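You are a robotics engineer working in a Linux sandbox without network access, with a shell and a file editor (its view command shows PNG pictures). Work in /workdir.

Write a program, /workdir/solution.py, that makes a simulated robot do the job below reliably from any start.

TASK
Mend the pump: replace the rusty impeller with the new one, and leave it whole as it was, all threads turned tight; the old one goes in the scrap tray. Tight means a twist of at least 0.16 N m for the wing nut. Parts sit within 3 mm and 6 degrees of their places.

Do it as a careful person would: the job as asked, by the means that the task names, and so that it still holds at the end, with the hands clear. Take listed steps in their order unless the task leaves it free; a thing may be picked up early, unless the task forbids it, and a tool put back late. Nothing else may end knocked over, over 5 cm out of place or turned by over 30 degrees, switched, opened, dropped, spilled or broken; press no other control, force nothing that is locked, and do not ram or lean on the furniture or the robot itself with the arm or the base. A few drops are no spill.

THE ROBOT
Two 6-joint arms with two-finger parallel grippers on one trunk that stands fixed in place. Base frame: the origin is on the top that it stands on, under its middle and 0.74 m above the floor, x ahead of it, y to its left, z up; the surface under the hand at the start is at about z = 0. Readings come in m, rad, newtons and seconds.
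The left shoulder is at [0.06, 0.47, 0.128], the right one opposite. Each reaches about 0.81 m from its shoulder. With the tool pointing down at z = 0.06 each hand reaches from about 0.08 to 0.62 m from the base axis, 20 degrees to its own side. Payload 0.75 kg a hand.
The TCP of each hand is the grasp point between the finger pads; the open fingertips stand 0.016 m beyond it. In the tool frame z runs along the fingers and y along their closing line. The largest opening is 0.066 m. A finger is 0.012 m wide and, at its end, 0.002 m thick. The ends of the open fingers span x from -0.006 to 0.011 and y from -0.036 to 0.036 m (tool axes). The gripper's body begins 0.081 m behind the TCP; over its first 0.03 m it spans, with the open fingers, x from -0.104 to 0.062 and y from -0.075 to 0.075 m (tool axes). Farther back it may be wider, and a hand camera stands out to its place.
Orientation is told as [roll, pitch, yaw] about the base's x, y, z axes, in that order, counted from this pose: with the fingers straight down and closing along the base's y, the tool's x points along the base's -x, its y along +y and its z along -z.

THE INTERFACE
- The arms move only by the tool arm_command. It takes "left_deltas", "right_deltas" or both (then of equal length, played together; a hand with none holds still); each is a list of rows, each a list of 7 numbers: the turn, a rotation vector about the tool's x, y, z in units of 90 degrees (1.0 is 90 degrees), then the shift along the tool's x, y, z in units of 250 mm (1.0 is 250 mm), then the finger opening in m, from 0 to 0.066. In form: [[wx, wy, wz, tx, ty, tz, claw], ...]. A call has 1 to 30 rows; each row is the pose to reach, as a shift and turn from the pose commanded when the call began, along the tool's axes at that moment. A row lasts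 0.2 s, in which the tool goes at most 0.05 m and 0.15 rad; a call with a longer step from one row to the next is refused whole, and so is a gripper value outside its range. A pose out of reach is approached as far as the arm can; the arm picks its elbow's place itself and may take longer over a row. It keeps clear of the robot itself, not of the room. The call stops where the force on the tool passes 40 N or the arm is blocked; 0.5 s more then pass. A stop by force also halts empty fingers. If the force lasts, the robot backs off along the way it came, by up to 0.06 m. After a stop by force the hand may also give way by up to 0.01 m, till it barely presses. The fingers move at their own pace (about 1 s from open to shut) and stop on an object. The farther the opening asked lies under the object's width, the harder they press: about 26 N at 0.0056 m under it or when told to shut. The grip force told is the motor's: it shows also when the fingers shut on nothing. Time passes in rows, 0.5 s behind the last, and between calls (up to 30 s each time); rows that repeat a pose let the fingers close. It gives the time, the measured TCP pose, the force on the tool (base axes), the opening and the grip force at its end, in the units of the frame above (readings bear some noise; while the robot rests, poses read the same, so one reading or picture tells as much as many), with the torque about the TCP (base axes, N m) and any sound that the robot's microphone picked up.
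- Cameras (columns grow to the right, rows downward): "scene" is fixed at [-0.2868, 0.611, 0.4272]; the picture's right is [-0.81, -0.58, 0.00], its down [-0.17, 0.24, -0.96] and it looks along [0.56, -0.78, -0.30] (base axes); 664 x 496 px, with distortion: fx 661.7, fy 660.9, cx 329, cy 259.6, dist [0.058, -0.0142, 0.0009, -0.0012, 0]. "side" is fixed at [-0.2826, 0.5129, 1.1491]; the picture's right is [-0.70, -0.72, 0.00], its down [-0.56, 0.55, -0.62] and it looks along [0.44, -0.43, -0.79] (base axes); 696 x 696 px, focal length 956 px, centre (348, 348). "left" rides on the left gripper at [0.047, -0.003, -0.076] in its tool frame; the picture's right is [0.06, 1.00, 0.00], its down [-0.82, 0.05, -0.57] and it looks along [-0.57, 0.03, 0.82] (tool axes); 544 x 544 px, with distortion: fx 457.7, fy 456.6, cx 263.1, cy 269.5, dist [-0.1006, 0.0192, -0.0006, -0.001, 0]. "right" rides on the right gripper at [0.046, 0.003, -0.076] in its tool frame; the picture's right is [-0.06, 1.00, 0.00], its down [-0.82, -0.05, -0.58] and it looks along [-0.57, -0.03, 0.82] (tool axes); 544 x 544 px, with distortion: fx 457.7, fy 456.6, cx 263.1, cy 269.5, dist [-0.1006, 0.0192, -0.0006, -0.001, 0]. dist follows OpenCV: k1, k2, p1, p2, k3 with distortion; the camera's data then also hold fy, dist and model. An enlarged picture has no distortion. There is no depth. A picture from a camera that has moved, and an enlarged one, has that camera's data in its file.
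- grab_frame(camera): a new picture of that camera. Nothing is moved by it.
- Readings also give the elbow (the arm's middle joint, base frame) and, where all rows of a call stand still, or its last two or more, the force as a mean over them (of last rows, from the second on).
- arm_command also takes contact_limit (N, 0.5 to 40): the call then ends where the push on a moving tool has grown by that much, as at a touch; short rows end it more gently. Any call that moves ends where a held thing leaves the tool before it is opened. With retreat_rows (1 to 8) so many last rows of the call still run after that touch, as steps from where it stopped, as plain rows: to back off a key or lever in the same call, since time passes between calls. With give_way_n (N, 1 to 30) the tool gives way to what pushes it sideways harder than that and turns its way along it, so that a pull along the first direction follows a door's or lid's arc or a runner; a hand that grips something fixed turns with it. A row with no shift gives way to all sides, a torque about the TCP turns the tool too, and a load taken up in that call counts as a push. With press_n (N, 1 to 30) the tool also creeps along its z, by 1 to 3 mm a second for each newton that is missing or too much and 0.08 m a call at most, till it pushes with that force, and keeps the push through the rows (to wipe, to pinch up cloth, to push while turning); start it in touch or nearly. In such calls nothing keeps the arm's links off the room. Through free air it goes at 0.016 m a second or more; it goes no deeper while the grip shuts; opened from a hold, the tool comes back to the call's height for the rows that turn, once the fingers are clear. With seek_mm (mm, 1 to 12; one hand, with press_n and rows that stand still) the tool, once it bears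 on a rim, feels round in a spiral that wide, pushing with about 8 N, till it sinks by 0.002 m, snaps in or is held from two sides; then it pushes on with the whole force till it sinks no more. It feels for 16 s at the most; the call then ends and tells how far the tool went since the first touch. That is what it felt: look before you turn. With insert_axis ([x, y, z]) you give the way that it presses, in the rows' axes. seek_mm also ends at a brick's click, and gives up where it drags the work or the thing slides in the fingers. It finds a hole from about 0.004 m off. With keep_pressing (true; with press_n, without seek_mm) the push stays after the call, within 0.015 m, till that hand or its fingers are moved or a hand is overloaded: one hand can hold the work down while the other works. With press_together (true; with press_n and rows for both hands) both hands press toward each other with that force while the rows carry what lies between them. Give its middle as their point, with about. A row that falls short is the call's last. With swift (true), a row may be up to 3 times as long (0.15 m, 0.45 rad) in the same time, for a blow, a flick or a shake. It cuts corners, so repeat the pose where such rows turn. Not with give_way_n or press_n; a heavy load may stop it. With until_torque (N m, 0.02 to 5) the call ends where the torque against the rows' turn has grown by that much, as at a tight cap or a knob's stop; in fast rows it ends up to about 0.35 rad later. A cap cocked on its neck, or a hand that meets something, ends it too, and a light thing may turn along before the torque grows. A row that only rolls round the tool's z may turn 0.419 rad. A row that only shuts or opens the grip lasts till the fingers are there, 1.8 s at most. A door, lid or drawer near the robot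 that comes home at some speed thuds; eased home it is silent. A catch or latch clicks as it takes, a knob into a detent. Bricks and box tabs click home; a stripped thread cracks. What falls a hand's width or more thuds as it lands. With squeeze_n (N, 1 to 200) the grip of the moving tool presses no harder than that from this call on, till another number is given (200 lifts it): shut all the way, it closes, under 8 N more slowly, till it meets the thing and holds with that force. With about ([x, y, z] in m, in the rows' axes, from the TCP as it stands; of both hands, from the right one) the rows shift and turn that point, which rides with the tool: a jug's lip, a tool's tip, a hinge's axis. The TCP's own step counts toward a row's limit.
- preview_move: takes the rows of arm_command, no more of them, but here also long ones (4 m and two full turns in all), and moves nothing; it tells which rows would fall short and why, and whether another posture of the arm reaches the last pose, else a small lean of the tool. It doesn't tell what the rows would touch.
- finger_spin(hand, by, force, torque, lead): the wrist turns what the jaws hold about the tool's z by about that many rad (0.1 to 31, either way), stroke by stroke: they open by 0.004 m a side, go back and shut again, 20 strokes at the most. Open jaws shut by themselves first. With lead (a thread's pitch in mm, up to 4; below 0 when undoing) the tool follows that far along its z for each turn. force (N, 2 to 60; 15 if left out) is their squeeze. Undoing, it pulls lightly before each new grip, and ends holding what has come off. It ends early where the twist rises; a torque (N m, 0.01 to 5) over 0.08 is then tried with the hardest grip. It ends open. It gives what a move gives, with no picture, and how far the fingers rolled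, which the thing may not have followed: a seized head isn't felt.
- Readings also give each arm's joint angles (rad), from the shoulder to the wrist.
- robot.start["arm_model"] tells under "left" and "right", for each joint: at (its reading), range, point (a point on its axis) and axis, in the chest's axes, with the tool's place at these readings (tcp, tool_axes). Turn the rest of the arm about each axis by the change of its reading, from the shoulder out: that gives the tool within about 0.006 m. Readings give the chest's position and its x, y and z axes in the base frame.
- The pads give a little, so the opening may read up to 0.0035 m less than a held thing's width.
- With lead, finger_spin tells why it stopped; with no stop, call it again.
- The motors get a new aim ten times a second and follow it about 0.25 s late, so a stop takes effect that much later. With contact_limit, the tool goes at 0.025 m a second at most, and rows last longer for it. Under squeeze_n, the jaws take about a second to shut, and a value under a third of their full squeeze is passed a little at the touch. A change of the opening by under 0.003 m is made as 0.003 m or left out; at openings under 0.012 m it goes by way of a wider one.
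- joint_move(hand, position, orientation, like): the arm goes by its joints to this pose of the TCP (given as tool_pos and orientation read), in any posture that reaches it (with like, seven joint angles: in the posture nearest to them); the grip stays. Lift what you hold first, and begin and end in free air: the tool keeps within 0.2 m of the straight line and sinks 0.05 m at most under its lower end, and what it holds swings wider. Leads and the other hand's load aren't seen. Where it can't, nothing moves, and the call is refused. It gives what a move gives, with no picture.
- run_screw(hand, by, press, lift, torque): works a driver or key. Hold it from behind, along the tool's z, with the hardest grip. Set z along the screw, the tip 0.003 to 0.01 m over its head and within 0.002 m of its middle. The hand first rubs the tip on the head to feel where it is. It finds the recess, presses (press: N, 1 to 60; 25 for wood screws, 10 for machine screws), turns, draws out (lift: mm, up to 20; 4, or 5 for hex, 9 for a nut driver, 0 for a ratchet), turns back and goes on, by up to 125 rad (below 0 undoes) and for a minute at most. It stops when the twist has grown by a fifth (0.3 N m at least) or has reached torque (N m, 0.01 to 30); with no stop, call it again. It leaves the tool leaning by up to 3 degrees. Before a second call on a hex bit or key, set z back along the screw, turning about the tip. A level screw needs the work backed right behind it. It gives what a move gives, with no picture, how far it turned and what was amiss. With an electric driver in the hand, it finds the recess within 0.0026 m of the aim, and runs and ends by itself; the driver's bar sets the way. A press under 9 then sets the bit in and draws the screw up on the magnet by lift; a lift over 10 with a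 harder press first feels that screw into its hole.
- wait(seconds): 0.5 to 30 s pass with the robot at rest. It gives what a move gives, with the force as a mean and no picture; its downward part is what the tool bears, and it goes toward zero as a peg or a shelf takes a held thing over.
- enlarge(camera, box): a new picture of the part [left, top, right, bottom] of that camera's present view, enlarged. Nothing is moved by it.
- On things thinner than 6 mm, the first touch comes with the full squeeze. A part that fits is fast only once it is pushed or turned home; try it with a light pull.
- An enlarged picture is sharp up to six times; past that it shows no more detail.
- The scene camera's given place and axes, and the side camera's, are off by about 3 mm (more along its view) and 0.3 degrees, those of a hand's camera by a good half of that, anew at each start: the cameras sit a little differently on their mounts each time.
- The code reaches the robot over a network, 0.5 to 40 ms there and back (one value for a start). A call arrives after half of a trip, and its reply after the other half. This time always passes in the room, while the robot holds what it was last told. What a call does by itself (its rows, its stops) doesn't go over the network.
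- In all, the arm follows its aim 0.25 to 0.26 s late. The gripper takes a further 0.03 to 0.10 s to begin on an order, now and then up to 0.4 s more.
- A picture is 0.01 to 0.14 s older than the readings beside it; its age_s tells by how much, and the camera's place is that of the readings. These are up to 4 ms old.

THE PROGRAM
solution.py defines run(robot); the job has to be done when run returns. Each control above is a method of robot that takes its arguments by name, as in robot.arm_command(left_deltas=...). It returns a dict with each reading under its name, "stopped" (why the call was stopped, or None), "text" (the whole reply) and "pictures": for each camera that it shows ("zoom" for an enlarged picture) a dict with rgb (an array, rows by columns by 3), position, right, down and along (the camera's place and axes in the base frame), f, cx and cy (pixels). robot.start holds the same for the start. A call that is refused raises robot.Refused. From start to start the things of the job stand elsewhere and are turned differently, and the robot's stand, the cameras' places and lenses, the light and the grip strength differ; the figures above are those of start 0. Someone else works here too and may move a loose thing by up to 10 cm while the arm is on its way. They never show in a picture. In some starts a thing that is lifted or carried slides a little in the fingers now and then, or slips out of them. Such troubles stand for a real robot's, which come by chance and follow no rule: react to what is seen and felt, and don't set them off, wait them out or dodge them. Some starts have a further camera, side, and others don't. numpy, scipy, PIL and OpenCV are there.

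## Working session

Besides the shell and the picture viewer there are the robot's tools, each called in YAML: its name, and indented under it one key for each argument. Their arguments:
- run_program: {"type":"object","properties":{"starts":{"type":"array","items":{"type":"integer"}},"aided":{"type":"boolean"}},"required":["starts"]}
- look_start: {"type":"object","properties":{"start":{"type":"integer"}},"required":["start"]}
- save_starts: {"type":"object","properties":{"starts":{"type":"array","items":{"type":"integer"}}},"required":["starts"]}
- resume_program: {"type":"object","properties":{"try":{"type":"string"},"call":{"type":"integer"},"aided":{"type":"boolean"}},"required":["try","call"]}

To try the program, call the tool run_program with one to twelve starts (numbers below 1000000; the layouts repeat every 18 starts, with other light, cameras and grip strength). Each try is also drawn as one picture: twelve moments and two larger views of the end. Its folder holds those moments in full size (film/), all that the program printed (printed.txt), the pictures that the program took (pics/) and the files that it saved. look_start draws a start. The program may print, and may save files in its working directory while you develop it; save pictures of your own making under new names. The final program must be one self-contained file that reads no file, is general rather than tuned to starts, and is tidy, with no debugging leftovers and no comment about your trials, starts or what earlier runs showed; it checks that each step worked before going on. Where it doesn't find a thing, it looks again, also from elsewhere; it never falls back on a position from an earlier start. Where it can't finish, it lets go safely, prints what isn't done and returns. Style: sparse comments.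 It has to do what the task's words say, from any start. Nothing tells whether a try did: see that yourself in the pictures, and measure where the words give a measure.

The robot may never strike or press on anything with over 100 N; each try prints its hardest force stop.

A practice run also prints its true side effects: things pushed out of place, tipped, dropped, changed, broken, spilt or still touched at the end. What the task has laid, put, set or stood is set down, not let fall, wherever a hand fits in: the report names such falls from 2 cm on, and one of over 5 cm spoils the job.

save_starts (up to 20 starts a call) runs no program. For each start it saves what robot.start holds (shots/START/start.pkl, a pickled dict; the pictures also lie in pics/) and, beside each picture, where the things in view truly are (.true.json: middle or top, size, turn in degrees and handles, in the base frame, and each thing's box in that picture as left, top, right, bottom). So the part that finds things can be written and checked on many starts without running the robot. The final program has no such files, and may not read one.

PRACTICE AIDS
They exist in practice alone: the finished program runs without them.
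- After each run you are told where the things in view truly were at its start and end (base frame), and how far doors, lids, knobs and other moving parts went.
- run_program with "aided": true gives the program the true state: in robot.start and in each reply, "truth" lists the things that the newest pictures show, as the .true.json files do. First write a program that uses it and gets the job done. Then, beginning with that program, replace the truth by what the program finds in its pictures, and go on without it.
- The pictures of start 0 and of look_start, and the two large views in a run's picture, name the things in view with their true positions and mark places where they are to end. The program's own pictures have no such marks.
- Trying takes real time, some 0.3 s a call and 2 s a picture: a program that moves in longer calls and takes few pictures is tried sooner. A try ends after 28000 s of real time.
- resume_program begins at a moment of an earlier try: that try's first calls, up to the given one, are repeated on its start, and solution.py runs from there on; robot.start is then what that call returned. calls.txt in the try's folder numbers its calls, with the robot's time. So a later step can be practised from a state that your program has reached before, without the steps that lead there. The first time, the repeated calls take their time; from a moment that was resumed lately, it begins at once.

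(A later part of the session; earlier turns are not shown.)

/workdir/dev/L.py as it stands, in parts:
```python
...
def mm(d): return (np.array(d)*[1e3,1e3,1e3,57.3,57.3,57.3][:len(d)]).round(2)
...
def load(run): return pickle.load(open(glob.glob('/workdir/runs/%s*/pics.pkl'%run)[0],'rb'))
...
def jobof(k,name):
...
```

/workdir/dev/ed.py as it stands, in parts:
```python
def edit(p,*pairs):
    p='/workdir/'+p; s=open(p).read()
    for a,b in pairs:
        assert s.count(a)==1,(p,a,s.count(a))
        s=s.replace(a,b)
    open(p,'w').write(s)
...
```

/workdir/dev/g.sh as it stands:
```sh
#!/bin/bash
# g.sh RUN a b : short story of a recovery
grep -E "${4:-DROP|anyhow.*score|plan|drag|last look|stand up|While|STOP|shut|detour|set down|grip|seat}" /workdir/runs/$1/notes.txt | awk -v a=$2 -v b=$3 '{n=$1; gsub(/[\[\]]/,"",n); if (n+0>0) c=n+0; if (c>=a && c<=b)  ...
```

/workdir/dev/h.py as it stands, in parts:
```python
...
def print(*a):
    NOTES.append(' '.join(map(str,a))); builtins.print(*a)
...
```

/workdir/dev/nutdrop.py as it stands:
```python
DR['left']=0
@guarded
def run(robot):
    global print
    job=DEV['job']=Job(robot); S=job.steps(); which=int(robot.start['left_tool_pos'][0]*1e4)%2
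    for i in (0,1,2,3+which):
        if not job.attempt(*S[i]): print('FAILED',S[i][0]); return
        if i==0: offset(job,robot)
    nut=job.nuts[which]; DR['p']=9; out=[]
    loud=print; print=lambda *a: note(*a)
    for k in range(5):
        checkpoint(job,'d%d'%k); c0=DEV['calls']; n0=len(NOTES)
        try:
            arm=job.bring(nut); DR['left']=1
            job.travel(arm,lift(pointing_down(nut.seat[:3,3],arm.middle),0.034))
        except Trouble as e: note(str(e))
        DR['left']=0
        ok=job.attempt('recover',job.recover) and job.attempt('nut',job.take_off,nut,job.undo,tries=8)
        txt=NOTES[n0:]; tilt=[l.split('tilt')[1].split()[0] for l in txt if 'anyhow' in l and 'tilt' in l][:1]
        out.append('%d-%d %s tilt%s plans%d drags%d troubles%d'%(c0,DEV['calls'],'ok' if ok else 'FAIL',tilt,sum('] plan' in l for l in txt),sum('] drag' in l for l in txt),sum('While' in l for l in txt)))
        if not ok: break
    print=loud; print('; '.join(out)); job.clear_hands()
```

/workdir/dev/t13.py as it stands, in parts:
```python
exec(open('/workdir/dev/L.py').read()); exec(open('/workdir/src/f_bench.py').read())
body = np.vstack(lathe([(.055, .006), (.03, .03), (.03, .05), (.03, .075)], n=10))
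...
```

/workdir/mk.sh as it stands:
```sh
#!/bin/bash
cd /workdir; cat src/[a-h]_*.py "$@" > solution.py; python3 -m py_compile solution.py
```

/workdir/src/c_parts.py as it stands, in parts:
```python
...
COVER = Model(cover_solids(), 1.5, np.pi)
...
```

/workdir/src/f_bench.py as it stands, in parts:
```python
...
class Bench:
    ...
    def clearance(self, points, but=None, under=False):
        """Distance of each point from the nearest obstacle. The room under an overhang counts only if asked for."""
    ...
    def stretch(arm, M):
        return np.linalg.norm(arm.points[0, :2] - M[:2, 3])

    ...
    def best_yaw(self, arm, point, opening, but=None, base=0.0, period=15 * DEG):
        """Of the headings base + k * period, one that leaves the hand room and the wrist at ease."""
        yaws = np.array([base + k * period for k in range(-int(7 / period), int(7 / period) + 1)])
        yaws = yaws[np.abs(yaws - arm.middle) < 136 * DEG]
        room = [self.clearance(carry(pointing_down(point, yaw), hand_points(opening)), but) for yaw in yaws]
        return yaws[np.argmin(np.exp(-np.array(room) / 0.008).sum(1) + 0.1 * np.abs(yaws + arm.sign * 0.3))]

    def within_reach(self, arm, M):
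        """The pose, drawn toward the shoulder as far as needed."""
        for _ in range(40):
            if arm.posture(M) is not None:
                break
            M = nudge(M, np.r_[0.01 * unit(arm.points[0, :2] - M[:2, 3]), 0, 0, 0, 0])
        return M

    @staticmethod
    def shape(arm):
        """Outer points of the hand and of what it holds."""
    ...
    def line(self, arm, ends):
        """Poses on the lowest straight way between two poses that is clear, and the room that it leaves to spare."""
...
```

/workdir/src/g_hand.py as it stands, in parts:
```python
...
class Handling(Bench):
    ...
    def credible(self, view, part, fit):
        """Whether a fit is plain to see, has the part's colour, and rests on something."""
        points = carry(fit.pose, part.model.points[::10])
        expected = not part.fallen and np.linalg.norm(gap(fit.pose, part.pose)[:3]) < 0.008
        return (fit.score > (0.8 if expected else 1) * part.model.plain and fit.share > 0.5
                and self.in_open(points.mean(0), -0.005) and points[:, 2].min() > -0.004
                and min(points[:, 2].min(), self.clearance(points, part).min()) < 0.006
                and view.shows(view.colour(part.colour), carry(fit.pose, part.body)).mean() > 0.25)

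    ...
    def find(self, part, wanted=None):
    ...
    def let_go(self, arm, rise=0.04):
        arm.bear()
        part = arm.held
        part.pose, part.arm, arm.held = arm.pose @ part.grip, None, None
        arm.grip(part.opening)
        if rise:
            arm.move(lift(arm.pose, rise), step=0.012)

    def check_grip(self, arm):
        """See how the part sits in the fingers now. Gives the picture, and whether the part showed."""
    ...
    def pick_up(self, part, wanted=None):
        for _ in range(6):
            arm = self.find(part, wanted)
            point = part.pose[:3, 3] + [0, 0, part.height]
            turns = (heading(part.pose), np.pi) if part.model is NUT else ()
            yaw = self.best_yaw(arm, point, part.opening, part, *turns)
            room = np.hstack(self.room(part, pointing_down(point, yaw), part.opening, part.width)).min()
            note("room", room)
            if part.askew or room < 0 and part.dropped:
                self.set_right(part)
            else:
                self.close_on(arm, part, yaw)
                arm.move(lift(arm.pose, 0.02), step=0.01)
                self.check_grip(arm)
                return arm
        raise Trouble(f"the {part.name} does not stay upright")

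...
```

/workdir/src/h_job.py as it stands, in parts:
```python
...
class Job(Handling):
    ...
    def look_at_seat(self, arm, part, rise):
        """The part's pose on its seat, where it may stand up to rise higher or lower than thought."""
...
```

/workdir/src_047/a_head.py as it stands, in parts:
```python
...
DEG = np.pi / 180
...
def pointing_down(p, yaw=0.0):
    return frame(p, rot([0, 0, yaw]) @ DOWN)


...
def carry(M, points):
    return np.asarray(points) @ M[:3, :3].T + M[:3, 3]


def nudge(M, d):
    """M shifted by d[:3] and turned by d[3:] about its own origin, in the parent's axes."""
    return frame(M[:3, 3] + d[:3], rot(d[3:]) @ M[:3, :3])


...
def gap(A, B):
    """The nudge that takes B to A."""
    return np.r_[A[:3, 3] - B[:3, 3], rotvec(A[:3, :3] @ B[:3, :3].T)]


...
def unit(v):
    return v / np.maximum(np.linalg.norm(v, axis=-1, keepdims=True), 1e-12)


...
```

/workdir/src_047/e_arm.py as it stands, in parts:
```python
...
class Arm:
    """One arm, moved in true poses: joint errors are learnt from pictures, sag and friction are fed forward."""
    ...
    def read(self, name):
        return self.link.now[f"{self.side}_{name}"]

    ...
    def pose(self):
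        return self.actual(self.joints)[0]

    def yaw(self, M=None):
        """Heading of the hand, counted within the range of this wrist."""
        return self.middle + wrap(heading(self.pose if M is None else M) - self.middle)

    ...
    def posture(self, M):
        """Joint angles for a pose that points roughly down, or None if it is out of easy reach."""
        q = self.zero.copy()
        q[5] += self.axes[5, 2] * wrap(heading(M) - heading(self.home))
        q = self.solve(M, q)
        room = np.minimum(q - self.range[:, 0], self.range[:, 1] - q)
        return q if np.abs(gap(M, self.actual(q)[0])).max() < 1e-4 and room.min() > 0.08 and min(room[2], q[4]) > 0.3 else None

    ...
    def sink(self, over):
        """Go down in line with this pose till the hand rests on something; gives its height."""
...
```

run_program:
  starts: [27,28,29,30,31,32,33,34,35,36,37,38]
  aided: true

```text
start 27: the program ran to its end; ended at 1108 s after 829 calls; force stops 0; side effects: none; picture: runs/048_start27/film.png
truly, at the start (base frame, m): new impeller middle [0.17, 0.108, 0.014], turned -170.0 degrees; pump cover middle [0.26, 0.047, 0.109], turned -90.0 degrees; wing nut middle [0.26, 0.105, 0.113], turned -90.0 degrees; wing nut middle [0.26, -0.011, 0.113], turned -90.0 degrees; rusty impeller middle [0.26, 0.047, 0.094], turned -90.0 degrees; scrap top [0.232, 0.259, 0.004], turned -109.0 degrees; scrap tray middle [0.232, 0.259, 0.014], turned -109.0 degrees; pump leaflet middle [0.509, 0.116, 0.133], turned -81.0 degrees
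truly, at the end (base frame, m): new impeller middle [0.26, 0.047, 0.094], turned -151.0 degrees; pump cover middle [0.26, 0.047, 0.109], turned -91.0 degrees; wing nut middle [0.26, 0.105, 0.113], turned -71.0 degrees; wing nut middle [0.26, -0.011, 0.113], turned 32.0 degrees; rusty impeller middle [0.234, 0.258, 0.018], turned -129.0 degrees; scrap top [0.232, 0.259, 0.004], turned -109.0 degrees; scrap tray middle [0.232, 0.259, 0.014], turned -109.0 degrees; pump leaflet middle [0.509, 0.116, 0.133], turned -81.0 degrees
[422] STOP stopped in row 8 (left hand): the held thing left the tool; the comman
While trying to fit the cover: the cover slipped out of the fingers
[442] STOP stopped in row 7 (left hand): the held thing left the tool; the comman
While trying to fit the cover: the cover slipped out of the fingers
While trying to fit the cover: the cover does not lie as it seemed to
While trying to screw on the right wing nut: the right wing nut sits badly in the fingers
done 829 1108.5

start 28: the program ran to its end; ended at 962 s after 760 calls; force stops 0; side effects: none; picture: runs/048_start28/film.png
truly, at the start (base frame, m): new impeller middle [0.27, -0.074, 0.014], turned -132.0 degrees; pump cover middle [0.26, 0.047, 0.109], turned -90.0 degrees; wing nut middle [0.26, 0.105, 0.113], turned -90.0 degrees; wing nut middle [0.26, -0.011, 0.113], turned -90.0 degrees; rusty impeller middle [0.26, 0.047, 0.094], turned -90.0 degrees; scrap top [0.326, 0.185, 0.004], turned -75.0 degrees; scrap tray middle [0.326, 0.185, 0.014], turned -75.0 degrees; pump leaflet middle [0.551, -0.066, 0.133], turned -94.0 degrees
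truly, at the end (base frame, m): new impeller middle [0.26, 0.047, 0.094], turned -32.0 degrees; pump cover middle [0.26, 0.047, 0.109], turned -90.0 degrees; wing nut middle [0.26, 0.105, 0.113], turned -62.0 degrees; wing nut middle [0.26, -0.011, 0.113], turned 19.0 degrees; rusty impeller middle [0.326, 0.184, 0.018], turned -114.0 degrees; scrap top [0.326, 0.185, 0.004], turned -75.0 degrees; scrap tray middle [0.326, 0.185, 0.014], turned -75.0 degrees
done 760 961.6

start 29: the program ran to its end; ended at 989 s after 792 calls; force stops 0; side effects: none; picture: runs/048_start29/film.png
truly, at the start (base frame, m): new impeller middle [0.289, -0.258, 0.014], turned 50.0 degrees; pump cover middle [0.21, -0.003, 0.109], turned -90.0 degrees; wing nut middle [0.21, 0.055, 0.113], turned -90.0 degrees; wing nut middle [0.21, -0.061, 0.113], turned -90.0 degrees; rusty impeller middle [0.21, -0.003, 0.094], turned -90.0 degrees; scrap top [0.299, 0.235, 0.004], turned -120.0 degrees; pump leaflet middle [0.5, -0.032, 0.133], turned -93.0 degrees; scrap tray middle [0.299, 0.235, 0.014], turned -120.0 degrees
truly, at the end (base frame, m): new impeller middle [0.21, -0.003, 0.094], turned 29.0 degrees; pump cover middle [0.209, -0.003, 0.109], turned -90.0 degrees; wing nut middle [0.21, 0.055, 0.113], turned -70.0 degrees; wing nut middle [0.21, -0.061, 0.113], turned 42.0 degrees; rusty impeller middle [0.3, 0.235, 0.018], turned -123.0 degrees; scrap top [0.299, 0.235, 0.004], turned -120.0 degrees; scrap tray middle [0.299, 0.235, 0.014], turned -120.0 degrees; tool battery middle [0.23, 0.79, 0.168], turned -90.0 degrees
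done 792 988.7

start 30: the program ran to its end; ended at 1054 s after 852 calls; force stops 0; side effects: none; picture: runs/048_start30/film.png
truly, at the start (base frame, m): new impeller middle [0.332, -0.186, 0.014], turned -106.0 degrees; pump cover middle [0.26, 0.047, 0.109], turned -90.0 degrees; wing nut middle [0.26, 0.105, 0.113], turned -90.0 degrees; wing nut middle [0.26, -0.011, 0.113], turned -90.0 degrees; rusty impeller middle [0.26, 0.047, 0.094], turned -90.0 degrees; scrap top [0.21, 0.21, 0.004], turned 153.0 degrees; scrap tray middle [0.21, 0.21, 0.014], turned 153.0 degrees; pump leaflet middle [0.524, 0.171, 0.133], turned -80.0 degrees
truly, at the end (base frame, m): new impeller middle [0.26, 0.047, 0.094], turned -150.0 degrees; pump cover middle [0.259, 0.047, 0.109], turned -90.0 degrees; wing nut middle [0.26, 0.105, 0.113], turned -78.0 degrees; wing nut middle [0.26, -0.011, 0.113], turned 42.0 degrees; rusty impeller middle [0.213, 0.209, 0.018], turned -84.0 degrees; scrap top [0.21, 0.21, 0.004], turned 153.0 degrees; scrap tray middle [0.21, 0.21, 0.014], turned 153.0 degrees; pump leaflet middle [0.524, 0.171, 0.133], turned -80.0 degrees
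done 852 1054.0

start 31: the program ran to its end; ended at 1021 s after 782 calls; force stops 0; side effects: none; picture: runs/048_start31/film.png
truly, at the start (base frame, m): new impeller middle [0.292, -0.136, 0.014], turned -80.0 degrees; pump cover middle [0.31, -0.003, 0.109], turned -90.0 degrees; wing nut middle [0.31, 0.055, 0.113], turned -90.0 degrees; wing nut middle [0.31, -0.061, 0.113], turned -90.0 degrees; rusty impeller middle [0.31, -0.003, 0.094], turned -90.0 degrees; scrap top [0.294, 0.17, 0.004], turned -44.0 degrees; scrap tray middle [0.294, 0.17, 0.014], turned -44.0 degrees; pump leaflet middle [0.533, 0.049, 0.133], turned -75.0 degrees
truly, at the end (base frame, m): new impeller middle [0.31, -0.003, 0.094], turned -32.0 degrees; pump cover middle [0.31, -0.003, 0.109], turned -90.0 degrees; wing nut middle [0.31, 0.055, 0.113], turned -77.0 degrees; wing nut middle [0.31, -0.061, 0.113], turned 40.0 degrees; rusty impeller middle [0.293, 0.169, 0.018], turned -70.0 degrees; scrap top [0.294, 0.17, 0.004], turned -44.0 degrees; scrap tray middle [0.294, 0.17, 0.014], turned -44.0 degrees; tool battery middle [0.33, 0.79, 0.168], turned -90.0 degrees
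done 782 1020.9

start 32: the program ran to its end; ended at 1069 s after 820 calls; force stops 0; side effects: none; picture: runs/048_start32/film.png
truly, at the start (base frame, m): new impeller middle [0.171, -0.005, 0.014], turned 34.0 degrees; pump cover middle [0.26, -0.053, 0.109], turned -90.0 degrees; wing nut middle [0.26, 0.005, 0.113], turned -90.0 degrees; wing nut middle [0.26, -0.111, 0.113], turned -90.0 degrees; rusty impeller middle [0.26, -0.053, 0.094], turned -90.0 degrees; scrap top [0.242, 0.119, 0.004], turned -101.0 degrees; scrap tray middle [0.242, 0.119, 0.014], turned -101.0 degrees; pump leaflet middle [0.537, 0.046, 0.133], turned -89.0 degrees
truly, at the end (base frame, m): new impeller middle [0.26, -0.053, 0.094], turned 90.0 degrees; pump cover middle [0.26, -0.053, 0.109], turned -90.0 degrees; wing nut middle [0.26, 0.005, 0.113], turned -76.0 degrees; wing nut middle [0.26, -0.111, 0.113], turned 40.0 degrees; rusty impeller middle [0.241, 0.117, 0.018], turned -80.0 degrees; scrap top [0.242, 0.119, 0.004], turned -101.0 degrees; scrap tray middle [0.242, 0.119, 0.014], turned -101.0 degrees; tool battery middle [0.28, 0.74, 0.168], turned -90.0 degrees
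[254] STOP stopped in row 10 (right hand): the held thing left the tool; the comm
While trying to take off the cover: the cover slipped out of the fingers
done 820 1069.3

start 33: the program ran to its end; ended at 989 s after 790 calls; force stops 0; side effects: none; picture: runs/048_start33/film.png
truly, at the start (base frame, m): new impeller middle [0.351, -0.184, 0.014], turned 114.0 degrees; pump cover middle [0.31, -0.003, 0.109], turned -90.0 degrees; wing nut middle [0.31, 0.055, 0.113], turned -90.0 degrees; wing nut middle [0.31, -0.061, 0.113], turned -90.0 degrees; rusty impeller middle [0.31, -0.003, 0.094], turned -90.0 degrees; scrap top [0.273, 0.158, 0.004], turned -138.0 degrees; scrap tray middle [0.273, 0.158, 0.014], turned -138.0 degrees; pump leaflet middle [0.543, -0.042, 0.133], turned -91.0 degrees
truly, at the end (base frame, m): new impeller middle [0.31, -0.003, 0.094], turned 90.0 degrees; pump cover middle [0.31, -0.003, 0.109], turned -90.0 degrees; wing nut middle [0.31, 0.055, 0.113], turned -75.0 degrees; wing nut middle [0.31, -0.061, 0.113], turned 31.0 degrees; rusty impeller middle [0.273, 0.156, 0.018], turned -145.0 degrees; scrap top [0.273, 0.158, 0.004], turned -138.0 degrees; scrap tray middle [0.273, 0.158, 0.014], turned -138.0 degrees
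done 790 988.9

start 34: the program ran to its end; ended at 923 s after 714 calls; force stops 0; side effects: none; picture: runs/048_start34/film.png
truly, at the start (base frame, m): new impeller middle [0.312, -0.116, 0.014], turned -33.0 degrees; pump cover middle [0.31, -0.003, 0.109], turned -90.0 degrees; wing nut middle [0.31, 0.055, 0.113], turned -90.0 degrees; wing nut middle [0.31, -0.061, 0.113], turned -90.0 degrees; rusty impeller middle [0.31, -0.003, 0.094], turned -90.0 degrees; scrap top [0.389, 0.122, 0.004], turned 172.0 degrees; scrap tray middle [0.389, 0.122, 0.014], turned 172.0 degrees; pump leaflet middle [0.611, -0.133, 0.133], turned -85.0 degrees
truly, at the end (base frame, m): new impeller middle [0.31, -0.003, 0.094], turned -91.0 degrees; pump cover middle [0.31, -0.003, 0.109], turned -90.0 degrees; wing nut middle [0.31, 0.055, 0.113], turned -65.0 degrees; wing nut middle [0.31, -0.061, 0.113], turned 38.0 degrees; rusty impeller middle [0.388, 0.12, 0.018], turned -71.0 degrees; scrap top [0.389, 0.122, 0.004], turned 172.0 degrees; scrap tray middle [0.389, 0.122, 0.014], turned 172.0 degrees; tool battery middle [0.33, 0.79, 0.168], turned -90.0 degrees
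done 714 923.2

start 35: the program ran to its end; ended at 979 s after 739 calls; force stops 0; side effects: none; picture: runs/048_start35/film.png
truly, at the start (base frame, m): new impeller middle [0.202, -0.237, 0.014], turned -44.0 degrees; pump cover middle [0.16, 0.047, 0.109], turned -90.0 degrees; wing nut middle [0.16, 0.105, 0.113], turned -90.0 degrees; wing nut middle [0.16, -0.011, 0.113], turned -90.0 degrees; scrap top [0.164, 0.281, 0.004], turned -76.0 degrees; pump leaflet middle [0.383, 0.071, 0.133], turned -90.0 degrees; scrap tray middle [0.164, 0.281, 0.014], turned -76.0 degrees
truly, at the end (base frame, m): new impeller middle [0.16, 0.047, 0.094], turned -31.0 degrees; pump cover middle [0.16, 0.047, 0.109], turned -90.0 degrees; wing nut middle [0.16, 0.105, 0.113], turned 109.0 degrees; wing nut middle [0.16, -0.011, 0.113], turned 36.0 degrees; rusty impeller middle [0.164, 0.279, 0.018], turned -118.0 degrees; scrap top [0.164, 0.281, 0.004], turned -76.0 degrees; scrap tray middle [0.164, 0.281, 0.014], turned -76.0 degrees; pump leaflet middle [0.383, 0.071, 0.133], turned -90.0 degrees
While trying to take off the right wing nut: the right wing nut does not show on its seat
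While trying to take off the right wing nut: the right wing nut does not show on its seat
While trying to take off the right wing nut: the right wing nut does not show on its seat
done 739 979.5

start 36: the program ran to its end; ended at 945 s after 719 calls; force stops 0; side effects: none; picture: runs/048_start36/film.png
truly, at the start (base frame, m): new impeller middle [0.186, -0.137, 0.014], turned 3.0 degrees; pump cover middle [0.31, -0.003, 0.109], turned -90.0 degrees; wing nut middle [0.31, 0.055, 0.113], turned -90.0 degrees; wing nut middle [0.31, -0.061, 0.113], turned -90.0 degrees; rusty impeller middle [0.31, -0.003, 0.094], turned -90.0 degrees; scrap top [0.271, 0.153, 0.004], turned 179.0 degrees; scrap tray middle [0.271, 0.153, 0.014], turned 179.0 degrees; pump leaflet middle [0.614, -0.097, 0.133], turned -93.0 degrees
truly, at the end (base frame, m): new impeller middle [0.31, -0.003, 0.094], turned 29.0 degrees; pump cover middle [0.31, -0.003, 0.109], turned -90.0 degrees; wing nut middle [0.31, 0.055, 0.113], turned -82.0 degrees; wing nut middle [0.31, -0.061, 0.113], turned 27.0 degrees; rusty impeller middle [0.271, 0.152, 0.018], turned -43.0 degrees; scrap top [0.271, 0.153, 0.004], turned 179.0 degrees; scrap tray middle [0.271, 0.153, 0.014], turned 179.0 degrees; tool battery middle [0.33, 0.79, 0.168], turned -90.0 degrees
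done 719 945.3

start 37: the program ran to its end; ended at 992 s after 776 calls; force stops 0; side effects: none; picture: runs/048_start37/film.png
truly, at the start (base frame, m): new impeller middle [0.395, -0.327, 0.014], turned 28.0 degrees; pump cover middle [0.26, -0.053, 0.109], turned -90.0 degrees; wing nut middle [0.26, 0.005, 0.113], turned -90.0 degrees; wing nut middle [0.26, -0.111, 0.113], turned -90.0 degrees; scrap top [0.265, 0.163, 0.004], turned -22.0 degrees; scrap tray middle [0.265, 0.163, 0.014], turned -22.0 degrees; pump leaflet middle [0.565, 0.075, 0.133], turned -91.0 degrees
truly, at the end (base frame, m): new impeller middle [0.26, -0.053, 0.094], turned 30.0 degrees; pump cover middle [0.26, -0.053, 0.109], turned -90.0 degrees; wing nut middle [0.26, 0.005, 0.113], turned -67.0 degrees; wing nut middle [0.26, -0.111, 0.113], turned 37.0 degrees; rusty impeller middle [0.265, 0.162, 0.018], turned -6.0 degrees; scrap top [0.265, 0.163, 0.004], turned -22.0 degrees; scrap tray middle [0.265, 0.163, 0.014], turned -22.0 degrees; tool battery middle [0.28, 0.74, 0.168], turned -90.0 degrees
done 776 992.1

start 38: the program ran to its end; ended at 1028 s after 816 calls; force stops 0; side effects: none; picture: runs/048_start38/film.png
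truly, at the start (base frame, m): new impeller middle [0.282, -0.158, 0.014], turned 107.0 degrees; pump cover middle [0.26, -0.053, 0.109], turned -90.0 degrees; wing nut middle [0.26, 0.005, 0.113], turned -90.0 degrees; wing nut middle [0.26, -0.111, 0.113], turned -90.0 degrees; rusty impeller middle [0.26, -0.053, 0.094], turned -90.0 degrees; scrap top [0.171, 0.138, 0.004], turned -105.0 degrees; scrap tray middle [0.171, 0.138, 0.014], turned -105.0 degrees; pump leaflet middle [0.477, -0.063, 0.133], turned -101.0 degrees
truly, at the end (base frame, m): new impeller middle [0.26, -0.053, 0.094], turned 29.0 degrees; pump cover middle [0.26, -0.053, 0.109], turned -90.0 degrees; wing nut middle [0.26, 0.005, 0.113], turned -63.0 degrees; wing nut middle [0.26, -0.111, 0.113], turned 34.0 degrees; rusty impeller middle [0.171, 0.138, 0.018], turned -81.0 degrees; scrap top [0.171, 0.138, 0.004], turned -105.0 degrees; scrap tray middle [0.171, 0.138, 0.014], turned -105.0 degrees; tool battery middle [0.28, 0.74, 0.168], turned -90.0 degrees; pump leaflet middle [0.477, -0.063, 0.133], turned -101.0 degrees
done 816 1028.2
```

```bash
cd /workdir && grep -nE "seat|While|detour|arrived" runs/048_start35/notes.txt | cut -c1-150 | head -30; echo; grep -lE "detour|arrived" runs/048_*/notes.txt; dev/g.sh 048_start27 415 500;  grep -B8 -A3 "sits badly" runs/048_start27/notes.txt | cut -c1-150
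```

```text
17:[38] seat left wing nut score 0.40 share 1.00 [-0.2  0.   0.5  0.  -0.3 -0.1] | true [-0.3  0.   0.6  0.  -0.3  0. ] tilt 0
40:[138] detour -0.0113 [170. 300. 200.]
41:[138] detour -0.0113 [170. 200. 200.]
42:[138] detour -0.0113 [170. 100. 200.]
43:[138] detour -0.0113 [170.   0. 200.]
44:[139] seat right wing nut score 0.00 share 0.00 [ 0.   0.   0.   0.   0.  -0.1] | true [0.1 0.  0.1 0.  0.  0. ] tilt 0
45:[139] detour -0.0113 [170. 300. 200.]
46:[139] detour -0.0113 [170. 200. 200.]
47:[139] detour -0.0113 [170. 100. 200.]
48:[139] detour -0.0113 [170.   0. 200.]
49:[140] seat right wing nut score 0.00 share 0.00 [ 0.   0.   0.   0.   0.  -0.1] | true [0.1 0.  0.1 0.  0.  0. ] tilt 0
50:While trying to take off the right wing nut: the right wing nut does not show on its seat
52:[142] detour -0.0106 [170. 300. 200.]
53:[142] detour -0.0106 [170. 200. 200.]
54:[142] detour -0.0106 [170. 100. 200.]
55:[142] detour -0.0106 [170.   0. 200.]
56:[143] seat right wing nut score 0.00 share 0.00 [ 0.   0.   0.   0.   0.  -0.1] | true [0.1 0.  0.1 0.  0.  0. ] tilt 0
57:[143] detour -0.0106 [170. 300. 200.]
58:[143] detour -0.0106 [170. 200. 200.]
59:[143] detour -0.0106 [170. 100. 200.]
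60:[143] detour -0.0106 [170.   0. 200.]
61:[144] seat right wing nut score 0.00 share 0.00 [ 0.   0.   0.   0.   0.  -0.1] | true [0.1 0.  0.1 0.  0.  0. ] tilt 0
62:While trying to take off the right wing nut: the right wing nut does not show on its seat
64:[146] detour -0.0110 [170. 300. 200.]
65:[146] detour -0.0110 [170. 200. 200.]
66:[146] detour -0.0110 [170. 100. 200.]
67:[146] detour -0.0110 [170.   0. 200.]
68:[147] seat right wing nut score 0.00 share 0.00 [ 0.   0.   0.   0.   0.  -0.1] | true [0.1 0.  0.1 0.  0.  0. ] tilt 0
69:[147] detour -0.0110 [170. 300. 200.]
70:[147] detour -0.0110 [170. 200. 200.]

runs/048_start27/notes.txt
runs/048_start35/notes.txt
runs/048_start36/notes.txt
[415] last look cover 0.44 0.70 | true [1.2 -0.7 0.8 -0 -0 -0.2] tilt 0
[419] shut cover 0.0290
[421] grip cover 0.38 0.64 | true [1 -0.5 -0.2 0.5 -0.1 -0.3] tilt 1
[422] STOP stopped in row 8 (left hand): the held thing left the tool; the comman
While trying to fit the cover: the cover slipped out of the fingers
[428] anyhow cover 0.44 0.79 | mid [1.6 -2.8 -3.2] lean 0 tilt 0 z 17
[430] anyhow cover 0.45 1.00 | mid [1 -2.1 -2.3] lean 1 tilt 0 z 17
[434] last look cover 0.44 0.73 | true [0.9 -1.1 -0 -0 -0 -0.6] tilt 0
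[439] shut cover 0.0293
[441] grip SLID 0.08 cover 0.12 0.71 | true [1.9 -1.5 11.7 1.6 0.6 10 ] tilt 0
[442] STOP stopped in row 7 (left hand): the held thing left the tool; the comman
While trying to fit the cover: the cover slipped out of the fingers
[450] anyhow cover 0.29 0.83 | mid [164 144.6 84.2] lean 0 tilt 0 z 17
[452] anyhow cover 0.28 0.93 | mid [163.7 144.3 85.3] lean 2 tilt 0 z 17
[452] plan 1.2920 left 0.0224 0.0364 [-0 0 -1] 0.0001
[457] last look cover 0.19 0.67 | true [163.1 143.8 84.5 0.6 -1.7 -36.8] tilt 0
While trying to fit the cover: the cover does not lie as it seemed to
[472] anyhow cover 0.44 0.74 | mid [-0.8 1.7 -0.1] lean 1 tilt 0 z 17
[473] detour -0.0224 [170 200 200]
[473] detour -0.0272 [170 300 200]
[473] detour -0.0279 [170 100 200]
[473] detour -0.0241 [170 0 200]
[474] detour -0.0140 [170 200 200]
[474] detour -0.0110 [170 100 200]
[474] detour -0.0092 [170 300 200]
[474] detour -0.0169 [170 0 200]
[477] anyhow cover 0.49 1.00 | mid [1.3 -0.7 -0.2] lean 0 tilt 0 z 17
[480] last look cover 0.47 0.76 | true [1.3 -0.1 -0.3 0.1 0 0.2] tilt 0
[483] shut cover 0.0288
[485] grip cover 0.37 0.71 | true [1.5 -0.7 -0.5 -0.4 -0.2 -0.1] tilt 0
[487] grip cover 0.42 0.72 | true [0.5 0.8 0.4 -0 0.7 0.6] tilt 1
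[495] grip cover 0.42 0.72 | true [0.6 0.6 0.2 -0.1 0.1 1.3] tilt 0
[626] room 0.0229
[632] last look right wing nut score 0.42 share 1.00 [ 0.1  0.1  0.2 -0.1 -0.   0.2] | true [-0.6  0.6  0.5 -0.1 -0.   0.7] tilt 0
[640] shut right wing nut 0.0154
[642] grip right wing nut score 0.46 share 0.95 [ 0.1 -0.  -0.1 -0.1 -0.1 -0.2] | true [-0.5 -0.2  0.2  0.2 -0.3  0.5] tilt 1
[644] grip right wing nut score 0.47 share 0.95 [-0.  -0.1 -1.2 -0.1  0.2 -0.1] | true [ 0.3  0.3  0.8  0.8 -0.1 -0.1] tilt 0
[644] held [ 3.7 -0.2 21.1] 0.0038
[646] grip right wing nut score 0.48 share 0.95 [ 0.1 -0.  -0.2 -0.1  0.1  0.1] | true [-0.8  0.1  1.   0.5 -0.2  0.5] tilt 1
[648] set down right wing nut [ 4.8  0.6  1.4  0.2 -0.1 -0.3]
While trying to screw on the right wing nut: the right wing nut sits badly in the fingers
[651] ==== t651, t=879
[656] inspect right wing nut score 0.44 share 1.00 [ 0.2  0.5  0.1 -0.  -0.   0.5] | true [-0.6  0.8  0.2 -0.  -0.   0.5] tilt 0
[656] room 0.0184
```

```bash
cd /workdir && cat >> dev/L.py <<'E'
def jobat(k,name,n):
    job=jobof(k,name); e=[e for e in k['log'] if e['n']<=n][-1]
    for o in [job]+job.arms: o.link.now=e
    return job
E
cat > /tmp/q.py <<'E'
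exec(open('/workdir/dev/L.py').read())
L,k=load('048_start35'); job=jobat(k,'t140',138)
print(job.working and job.working.side,[ (a.side,mm(a.pose[:3,3]),round(a.yaw()/DEG)) for a in job.arms], mm(job.leaflet[:3,3]))
print([(p.name,mm(p.pose[:3,3])) for p in job.parts])
class Stop(Exception): pass
def tr(s,arm,M):
    print('travel',arm.side,mm(M[:3,3]),round(arm.yaw(M)/DEG)); way,spare=s.line(arm,(arm.pose,M)); print(spare)
    sh=s.shape(arm)
    for u in np.linspace(0,1,9):
        W=nudge(way[0],gap(way[2],way[0])*u); c=s.clearance(carry(W,sh)); print(mm(W[:3,3]),round(c.min()*1e3),mm(sh[c.argmin()]),mm(carry(W,sh[c.argmin()])))
    raise Stop
Job.travel=tr; Arm.grip=lambda s,w:0
try: job.look_at_seat(job.arms[1],job.nuts[1],0.002)
except Stop: pass
E
python3 /tmp/q.py; sed -n 70,90p runs/048_start35/notes.txt | cut -c1-120; grep -E "detour|arrived" runs/048_start36/notes.txt
```

```text
left [('left', array([ 91.47, 164.86,  53.38]), 90), ('right', array([ 220.67, -379.09,  201.58]), 0)] [300.  82.   0.]
[('left wing nut', array([ 91.27, 164.6 ,   0.  ])), ('right wing nut', array([161.89,  -9.44, 102.  ])), ('cover', array([161.8 ,  48.56,  92.  ])), ('rusty impeller', array([161.8 ,  48.56,  80.  ])), ('new impeller', array([ 204.29, -235.54,    1.06])), ('scrap tray', array([163.17, 282.08,   0.75]))]
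travel right [140.22 -16.14 168.69] 17
0.02688999572283926
[ 220.67 -379.09  201.58] 55 [  9. -35.  16.] [ 211.93 -414.03  185.3 ]
[ 210.62 -333.73  197.47] 65 [  9. -35.  16.] [ 203.16 -368.97  181.22]
[ 200.56 -288.36  193.36] 82 [ 11. -43.   0.] [ 192.95 -332.08  193.1 ]
[ 190.5  -242.99  189.25] 97 [ 17. -56. -28.] [ 179.94 -300.69  216.96]
[ 180.45 -197.62  185.14] 114 [-17.  56. -28.] [ 188.68 -139.79  213.37]
[ 170.39 -152.25  181.03] 80 [-7. 43.  0.] [ 169.18 -108.7   181.14]
[ 160.34 -106.88  176.91] 45 [ 0. 35. 16.] [152.51 -72.74 160.96]
[150.28 -61.51 172.8 ] 33 [ 9. 35. 16.] [132.5  -30.04 156.82]
[140.22 -16.14 168.69] 27 [ 0. 35. 16.] [129.88  17.29 152.69]
[147] detour -0.0110 [170. 200. 200.]
[147] detour -0.0110 [170. 100. 200.]
[147] detour -0.0110 [170.   0. 200.]
[148] seat right wing nut score 0.00 share 0.00 [ 0.   0.   0.   0.   0.  -0.1] | true [0.1 0.  0.1 0.  0.  0. ] tilt 0
While trying to take off the right wing nut: the right wing nut does not show on its seat
[148] ==== t148, t=222
[153] seat right wing nut score 0.34 share 1.00 [-0.2 -0.1  0.5  0.5 -0.3  0.1] | true [-0.2 -0.1  0.6  0.5 -0.3  0.2] t
[160] shut right wing nut 0.0155
[168] shut right wing nut 0.0155
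[174] shut right wing nut 0.0155
[179] shut right wing nut 0.0155
[184] shut right wing nut 0.0155
[189] shut right wing nut 0.0155
[195] shut right wing nut 0.0155
[202] shut right wing nut 0.0155
[210] shut right wing nut 0.0155
[218] shut right wing nut 0.0153
[220] pull 0.0001
[226] shut right wing nut 0.0153
[228] pull 0.0001
[234] shut right wing nut 0.0153
[377] arrived [  1.7  -0.6 -11.3  -0.9   0.6   0.1]
```

```bash
cd /workdir && cat > /tmp/e.py <<'E'
exec(open('/workdir/dev/ed.py').read())
edit('src/f_bench.py',
('''        return yaws[np.argmin(np.exp(-np.array(room) / 0.008).sum(1) + 0.1 * np.abs(yaws + arm.sign * 0.3))]
''','''        yaws = yaws[np.argsort(np.exp(-np.array(room) / 0.008).sum(1) + 0.1 * np.abs(yaws + arm.sign * 0.3))]
        return next((yaw for yaw in yaws if arm.posture(pointing_down(point, yaw)) is not None), yaws[0])
'''),
('''    def within_reach(self, arm, M):
        """The pose, drawn toward the shoulder as far as needed."""
        for _ in range(40):
            if arm.posture(M) is not None:
                break
            M = nudge(M, np.r_[0.01 * unit(arm.points[0, :2] - M[:2, 3]), 0, 0, 0, 0])
        return M
''','''    def within_reach(self, arm, M):
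        """The pose, drawn toward the shoulder as far as needed, if that helps."""
        inward = np.r_[unit(arm.points[0, :2] - M[:2, 3]), 0, 0, 0, 0]
        nearer = (nudge(M, d * inward) for d in np.arange(0, self.stretch(arm, M) - 0.35, 0.01))
        return next((W for W in nearer if arm.posture(W) is not None), M)
'''))
edit('src/g_hand.py',
('''        expected = not part.fallen and np.linalg.norm(gap(fit.pose, part.pose)[:3]) < 0.008
        return (fit.score > (0.8 if expected else 1) * part.model.plain and fit.share > 0.5
''','''        expected = not part.fallen and np.linalg.norm(gap(fit.pose, part.pose)[:3]) < 0.008
        in_pump = part.model is COVER and np.linalg.norm(gap(fit.pose, self.pump)[:2]) < 0.03 and fit.pose[2, 3] < 0.088
        return (fit.score > (0.8 if expected else 1) * part.model.plain and fit.share > 0.5 and not in_pump
'''),
('''        for _ in range(6):
            arm = self.find(part, wanted)
''','''        for k in range(6):
            arm = self.find(part, wanted)
'''),
('''                self.check_grip(arm)
                return arm
        raise''','''                if self.check_grip(arm)[1] or k > 2:
                    return arm
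                arm.sink(arm.pose)
                self.let_go(arm)
        raise'''))
E
python3 /tmp/e.py; cat > /tmp/q.py <<'E'
exec(open('/workdir/dev/L.py').read())
L,k=load('048_start35'); job=jobat(k,'t140',138); a=job.arms[0]
print(a.joints, a.range.T, a.posture(a.pose))
way,spare=job.line(a,(a.pose,pointing_down((.22,.38,.2)))); print(spare,[mm(W[:3,3]) for W in way])
# reach table: largest stretch with a posture, per height
for z in (.02,.1,.17,.21,.25,.3):
    print(z,[round(max([r for r in np.arange(.2,.7,.01) if a.posture(pointing_down(a.points[0]*[1,1,0]+[r*.5,-r*.866,z],y)) is not None],default=0),2) for y in (0,-1,1)],[round(min([r for r in np.arange(.05,.7,.01) if a.posture(pointing_down(a.points[0]*[1,1,0]+[r*.5,-r*.866,z],y)) is not None],default=0),2) for y in (0,)])
E
python3 /tmp/q.py
```

```text
[ 1.496  0.013  2.172 -0.043  0.941  2.976] [[-3.054 -1.815  0.035 -3.054 -1.833 -3.054]
 [ 3.054  1.222  3.107  3.054  2.199  3.054]] None
0.020127204672530083 [array([ 91.47, 164.86,  66.03]), array([155.74, 272.43, 133.01]), array([220., 380., 200.]), array([220., 380., 200.])]
0.02 [np.float64(0.59), np.float64(0.59), np.float64(0.59)] [np.float64(0.13)]
0.1 [np.float64(0.57), np.float64(0.57), np.float64(0.57)] [np.float64(0.05)]
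0.17 [np.float64(0.55), np.float64(0.55), np.float64(0.55)] [np.float64(0.05)]
0.21 [np.float64(0.53), np.float64(0.53), np.float64(0.53)] [np.float64(0.05)]
0.25 [np.float64(0.5), np.float64(0.5), np.float64(0.5)] [np.float64(0.05)]
0.3 [np.float64(0.47), np.float64(0.47), np.float64(0.47)] [np.float64(0.05)]
```

```bash
cd /workdir && ./mk.sh dev/h.py dev/drop.py dev/nutdrop.py && python3 -c "import solution"
```

```text
(no output)
```

run_program:
  starts: [0,2,4,6,9,12,14,17]
  aided: true

```text
start 0: the program ran to its end; ended at 1277 s after 695 calls; force stops 0; side effects: none; picture: runs/049_start0/film.png
truly, at the start (base frame, m): new impeller middle [0.186, -0.137, 0.014], turned 3.0 degrees; pump cover middle [0.31, -0.003, 0.109], turned -90.0 degrees; wing nut middle [0.31, 0.055, 0.113], turned -90.0 degrees; wing nut middle [0.31, -0.061, 0.113], turned -90.0 degrees; rusty impeller middle [0.31, -0.003, 0.094], turned -90.0 degrees; scrap top [0.271, 0.153, 0.004], turned 179.0 degrees; scrap tray middle [0.271, 0.153, 0.014], turned 179.0 degrees; pump leaflet middle [0.614, -0.097, 0.133], turned -93.0 degrees
truly, at the end (base frame, m): new impeller middle [0.186, -0.137, 0.014], turned 3.0 degrees; pump cover middle [0.31, -0.003, 0.109], turned -90.0 degrees; wing nut middle [0.158, 0.038, 0.011], turned -45.0 degrees; wing nut middle [0.31, -0.061, 0.113], turned -90.0 degrees; scrap top [0.27, 0.154, 0.004], turned 178.0 degrees; scrap tray middle [0.27, 0.154, 0.014], turned 178.0 degrees
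143-274 ok tilt['0'] plans4 drags0 troubles2; 274-341 ok tilt['0'] plans0 drags0 troubles0; 341-563 ok tilt['0'] plans5 drags1 troubles1; 563-617 ok tilt['0'] plans0 drags0 troubles2; 617-693 ok tilt['0'] plans1 drags0 troubles0

start 2: the program ran to its end; ended at 2377 s after 1032 calls; force stops 1, the hardest at 49 N; side effects: none; picture: runs/049_start2/film.png
truly, at the start (base frame, m): new impeller middle [0.282, -0.158, 0.014], turned 107.0 degrees; pump cover middle [0.26, -0.053, 0.109], turned -90.0 degrees; wing nut middle [0.26, 0.005, 0.113], turned -90.0 degrees; wing nut middle [0.26, -0.111, 0.113], turned -90.0 degrees; rusty impeller middle [0.26, -0.053, 0.094], turned -90.0 degrees; scrap top [0.171, 0.138, 0.004], turned -105.0 degrees; scrap tray middle [0.171, 0.138, 0.014], turned -105.0 degrees; pump leaflet middle [0.477, -0.063, 0.133], turned -101.0 degrees
truly, at the end (base frame, m): new impeller middle [0.29, -0.167, 0.014], turned 106.0 degrees; pump cover middle [0.26, -0.053, 0.109], turned -90.0 degrees; wing nut middle [0.26, 0.005, 0.113], turned -90.0 degrees; wing nut middle [0.267, -0.13, 0.008], turned 157.0 degrees; scrap top [0.171, 0.138, 0.004], turned -105.0 degrees; scrap tray middle [0.171, 0.138, 0.014], turned -105.0 degrees; tool battery middle [0.28, 0.74, 0.168], turned -90.0 degrees; pump leaflet middle [0.477, -0.063, 0.133], turned -101.0 degrees
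149-265 ok tilt['0'] plans1 drags4 troubles0; 265-308 ok tilt['0'] plans0 drags0 troubles0; 308-608 ok tilt['0'] plans2 drags15 troubles4; 608-1030 FAIL tilt['0'] plans4 drags27 troubles8

start 4: the program ran to its end; ended at 2110 s after 881 calls; force stops 0; side effects: none; picture: runs/049_start4/film.png
truly, at the start (base frame, m): new impeller middle [0.199, -0.182, 0.014], turned -134.0 degrees; pump cover middle [0.31, -0.053, 0.109], turned -90.0 degrees; wing nut middle [0.31, 0.005, 0.113], turned -90.0 degrees; wing nut middle [0.31, -0.111, 0.113], turned -90.0 degrees; rusty impeller middle [0.31, -0.053, 0.094], turned -90.0 degrees; scrap top [0.384, 0.069, 0.004], turned -2.0 degrees; scrap tray middle [0.384, 0.069, 0.014], turned -2.0 degrees; pump leaflet middle [0.591, 0.037, 0.133], turned -94.0 degrees
truly, at the end (base frame, m): new impeller middle [0.111, -0.187, 0.014], turned -130.0 degrees; pump cover middle [0.31, -0.053, 0.109], turned -90.0 degrees; wing nut middle [0.31, 0.005, 0.113], turned -89.0 degrees; wing nut middle [0.235, 0.002, 0.008], turned 142.0 degrees; tool battery middle [0.33, 0.74, 0.168], turned -90.0 degrees; scrap tray middle [0.384, 0.069, 0.014], turned -2.0 degrees
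157-183 ok tilt[] plans0 drags0 troubles0; 183-321 ok tilt['0'] plans2 drags1 troubles0; 321-879 FAIL tilt['0'] plans2 drags39 troubles8

start 6: the program ran to its end; ended at 983 s after 565 calls; force stops 1, the hardest at 40 N; side effects: none; picture: runs/049_start6/film.png
truly, at the start (base frame, m): new impeller middle [0.426, -0.166, 0.014], turned 174.0 degrees; pump cover middle [0.26, 0.047, 0.109], turned -90.0 degrees; wing nut middle [0.26, 0.105, 0.113], turned -90.0 degrees; wing nut middle [0.26, -0.011, 0.113], turned -90.0 degrees; rusty impeller middle [0.26, 0.047, 0.094], turned -90.0 degrees; scrap top [0.261, 0.18, 0.004], turned 156.0 degrees; scrap tray middle [0.261, 0.18, 0.014], turned 156.0 degrees; pump leaflet middle [0.48, 0.173, 0.133], turned -81.0 degrees
truly, at the end (base frame, m): new impeller middle [0.426, -0.166, 0.014], turned 174.0 degrees; pump cover middle [0.26, 0.047, 0.109], turned -90.0 degrees; wing nut middle [0.26, 0.105, 0.113], turned -90.0 degrees; wing nut middle [0.237, -0.105, 0.011], turned 49.0 degrees; rusty impeller middle [0.26, 0.047, 0.094], turned -90.0 degrees; scrap top [0.261, 0.18, 0.004], turned 156.0 degrees; scrap tray middle [0.261, 0.18, 0.014], turned 156.0 degrees; pump leaflet middle [0.489, 0.172, 0.133], turned -83.0 degrees
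140-196 ok tilt['0'] plans0 drags0 troubles1; 196-285 ok tilt['90'] plans2 drags0 troubles1; 285-420 ok tilt['0'] plans1 drags3 troubles0; 420-516 ok tilt['0'] plans2 drags0 troubles0; 516-563 ok tilt['0'] plans0 drags0 troubles1

start 9: the program ran to its end; ended at 1219 s after 690 calls; force stops 1, the hardest at 40 N; side effects: none; picture: runs/049_start9/film.png
truly, at the start (base frame, m): new impeller middle [0.17, 0.108, 0.014], turned -170.0 degrees; pump cover middle [0.26, 0.047, 0.109], turned -90.0 degrees; wing nut middle [0.26, 0.105, 0.113], turned -90.0 degrees; wing nut middle [0.26, -0.011, 0.113], turned -90.0 degrees; scrap top [0.232, 0.259, 0.004], turned -109.0 degrees; scrap tray middle [0.232, 0.259, 0.014], turned -109.0 degrees; pump leaflet middle [0.509, 0.116, 0.133], turned -81.0 degrees
truly, at the end (base frame, m): new impeller middle [0.17, 0.108, 0.014], turned -170.0 degrees; pump cover middle [0.26, 0.047, 0.109], turned -90.0 degrees; wing nut middle [0.26, 0.105, 0.113], turned -90.0 degrees; wing nut middle [0.261, -0.111, 0.011], turned -90.0 degrees; rusty impeller middle [0.26, 0.047, 0.094], turned -90.0 degrees; scrap top [0.232, 0.259, 0.004], turned -109.0 degrees; scrap tray middle [0.232, 0.259, 0.014], turned -109.0 degrees; pump leaflet middle [0.509, 0.116, 0.133], turned -81.0 degrees
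153-202 ok tilt['0'] plans0 drags0 troubles1; 202-317 ok tilt['0'] plans2 drags0 troubles2; 317-367 ok tilt['0'] plans0 drags0 troubles1; 367-558 ok tilt['0'] plans4 drags2 troubles2; 558-688 ok tilt['0'] plans2 drags1 troubles1

start 12: the program ran to its end; ended at 1444 s after 721 calls; force stops 0; side effects: none; picture: runs/049_start12/film.png
truly, at the start (base frame, m): new impeller middle [0.332, -0.186, 0.014], turned -106.0 degrees; pump cover middle [0.26, 0.047, 0.109], turned -90.0 degrees; wing nut middle [0.26, 0.105, 0.113], turned -90.0 degrees; wing nut middle [0.26, -0.011, 0.113], turned -90.0 degrees; rusty impeller middle [0.26, 0.047, 0.094], turned -90.0 degrees; scrap top [0.21, 0.21, 0.004], turned 153.0 degrees; pump leaflet middle [0.524, 0.171, 0.133], turned -80.0 degrees; scrap tray middle [0.21, 0.21, 0.014], turned 153.0 degrees
truly, at the end (base frame, m): new impeller middle [0.428, -0.164, 0.014], turned -112.0 degrees; pump cover middle [0.26, 0.047, 0.109], turned -90.0 degrees; wing nut middle [0.26, 0.105, 0.113], turned -90.0 degrees; wing nut middle [0.242, -0.107, 0.011], turned 75.0 degrees; rusty impeller middle [0.26, 0.047, 0.094], turned -90.0 degrees; scrap top [0.21, 0.21, 0.004], turned 153.0 degrees; scrap tray middle [0.21, 0.21, 0.014], turned 153.0 degrees; pump leaflet middle [0.544, 0.174, 0.133], turned -80.0 degrees
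144-215 ok tilt['90'] plans1 drags0 troubles1; 215-299 ok tilt['0'] plans2 drags0 troubles1; 299-547 ok tilt['0'] plans5 drags3 troubles4; 547-681 ok tilt['0'] plans5 drags1 troubles3; 681-719 ok tilt['0'] plans0 drags0 troubles0

start 14: the program ran to its end; ended at 548 s after 380 calls; force stops 0; side effects: none; picture: runs/049_start14/film.png
truly, at the start (base frame, m): new impeller middle [0.171, -0.005, 0.014], turned 34.0 degrees; pump cover middle [0.26, -0.053, 0.109], turned -90.0 degrees; wing nut middle [0.26, 0.005, 0.113], turned -90.0 degrees; wing nut middle [0.26, -0.111, 0.113], turned -90.0 degrees; scrap top [0.242, 0.119, 0.004], turned -101.0 degrees; scrap tray middle [0.242, 0.119, 0.014], turned -101.0 degrees; pump leaflet middle [0.537, 0.045, 0.133], turned -89.0 degrees
truly, at the end (base frame, m): new impeller middle [0.171, -0.005, 0.014], turned 34.0 degrees; pump cover middle [0.26, -0.053, 0.109], turned -90.0 degrees; wing nut middle [0.26, 0.005, 0.113], turned -90.0 degrees; wing nut middle [0.267, -0.213, 0.011], turned 124.0 degrees; scrap top [0.242, 0.119, 0.004], turned -101.0 degrees; scrap tray middle [0.242, 0.119, 0.014], turned -101.0 degrees
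144-169 ok tilt[] plans0 drags0 troubles0; 169-206 ok tilt['0'] plans0 drags0 troubles0; 206-244 ok tilt['0'] plans0 drags0 troubles0; 244-292 ok tilt['0'] plans0 drags0 troubles2; 292-378 ok tilt['0'] plans0 drags0 troubles4

start 17: the program ran to its end; ended at 1163 s after 598 calls; force stops 0; side effects: none; picture: runs/049_start17/film.png
truly, at the start (base frame, m): new impeller middle [0.202, -0.237, 0.014], turned -44.0 degrees; pump cover middle [0.16, 0.047, 0.109], turned -90.0 degrees; wing nut middle [0.16, 0.105, 0.113], turned -90.0 degrees; wing nut middle [0.16, -0.011, 0.113], turned -90.0 degrees; rusty impeller middle [0.16, 0.047, 0.094], turned -90.0 degrees; scrap top [0.164, 0.281, 0.004], turned -76.0 degrees; pump leaflet middle [0.383, 0.071, 0.133], turned -90.0 degrees; scrap tray middle [0.164, 0.281, 0.014], turned -76.0 degrees
truly, at the end (base frame, m): new impeller middle [0.202, -0.237, 0.014], turned -44.0 degrees; pump cover middle [0.16, 0.047, 0.109], turned -90.0 degrees; wing nut middle [0.16, 0.105, 0.113], turned -90.0 degrees; wing nut middle [0.141, -0.105, 0.011], turned -105.0 degrees; rusty impeller middle [0.16, 0.047, 0.094], turned -90.0 degrees; scrap top [0.164, 0.281, 0.004], turned -76.0 degrees; scrap tray middle [0.164, 0.281, 0.014], turned -76.0 degrees; pump leaflet middle [0.383, 0.071, 0.133], turned -90.0 degrees
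137-182 ok tilt['0'] plans0 drags0 troubles0; 182-271 ok tilt['0'] plans1 drags0 troubles0; 271-453 ok tilt['0'] plans3 drags4 troubles1; 453-537 ok tilt['0'] plans0 drags1 troubles0; 537-596 ok tilt['0'] plans1 drags0 troubles0
```

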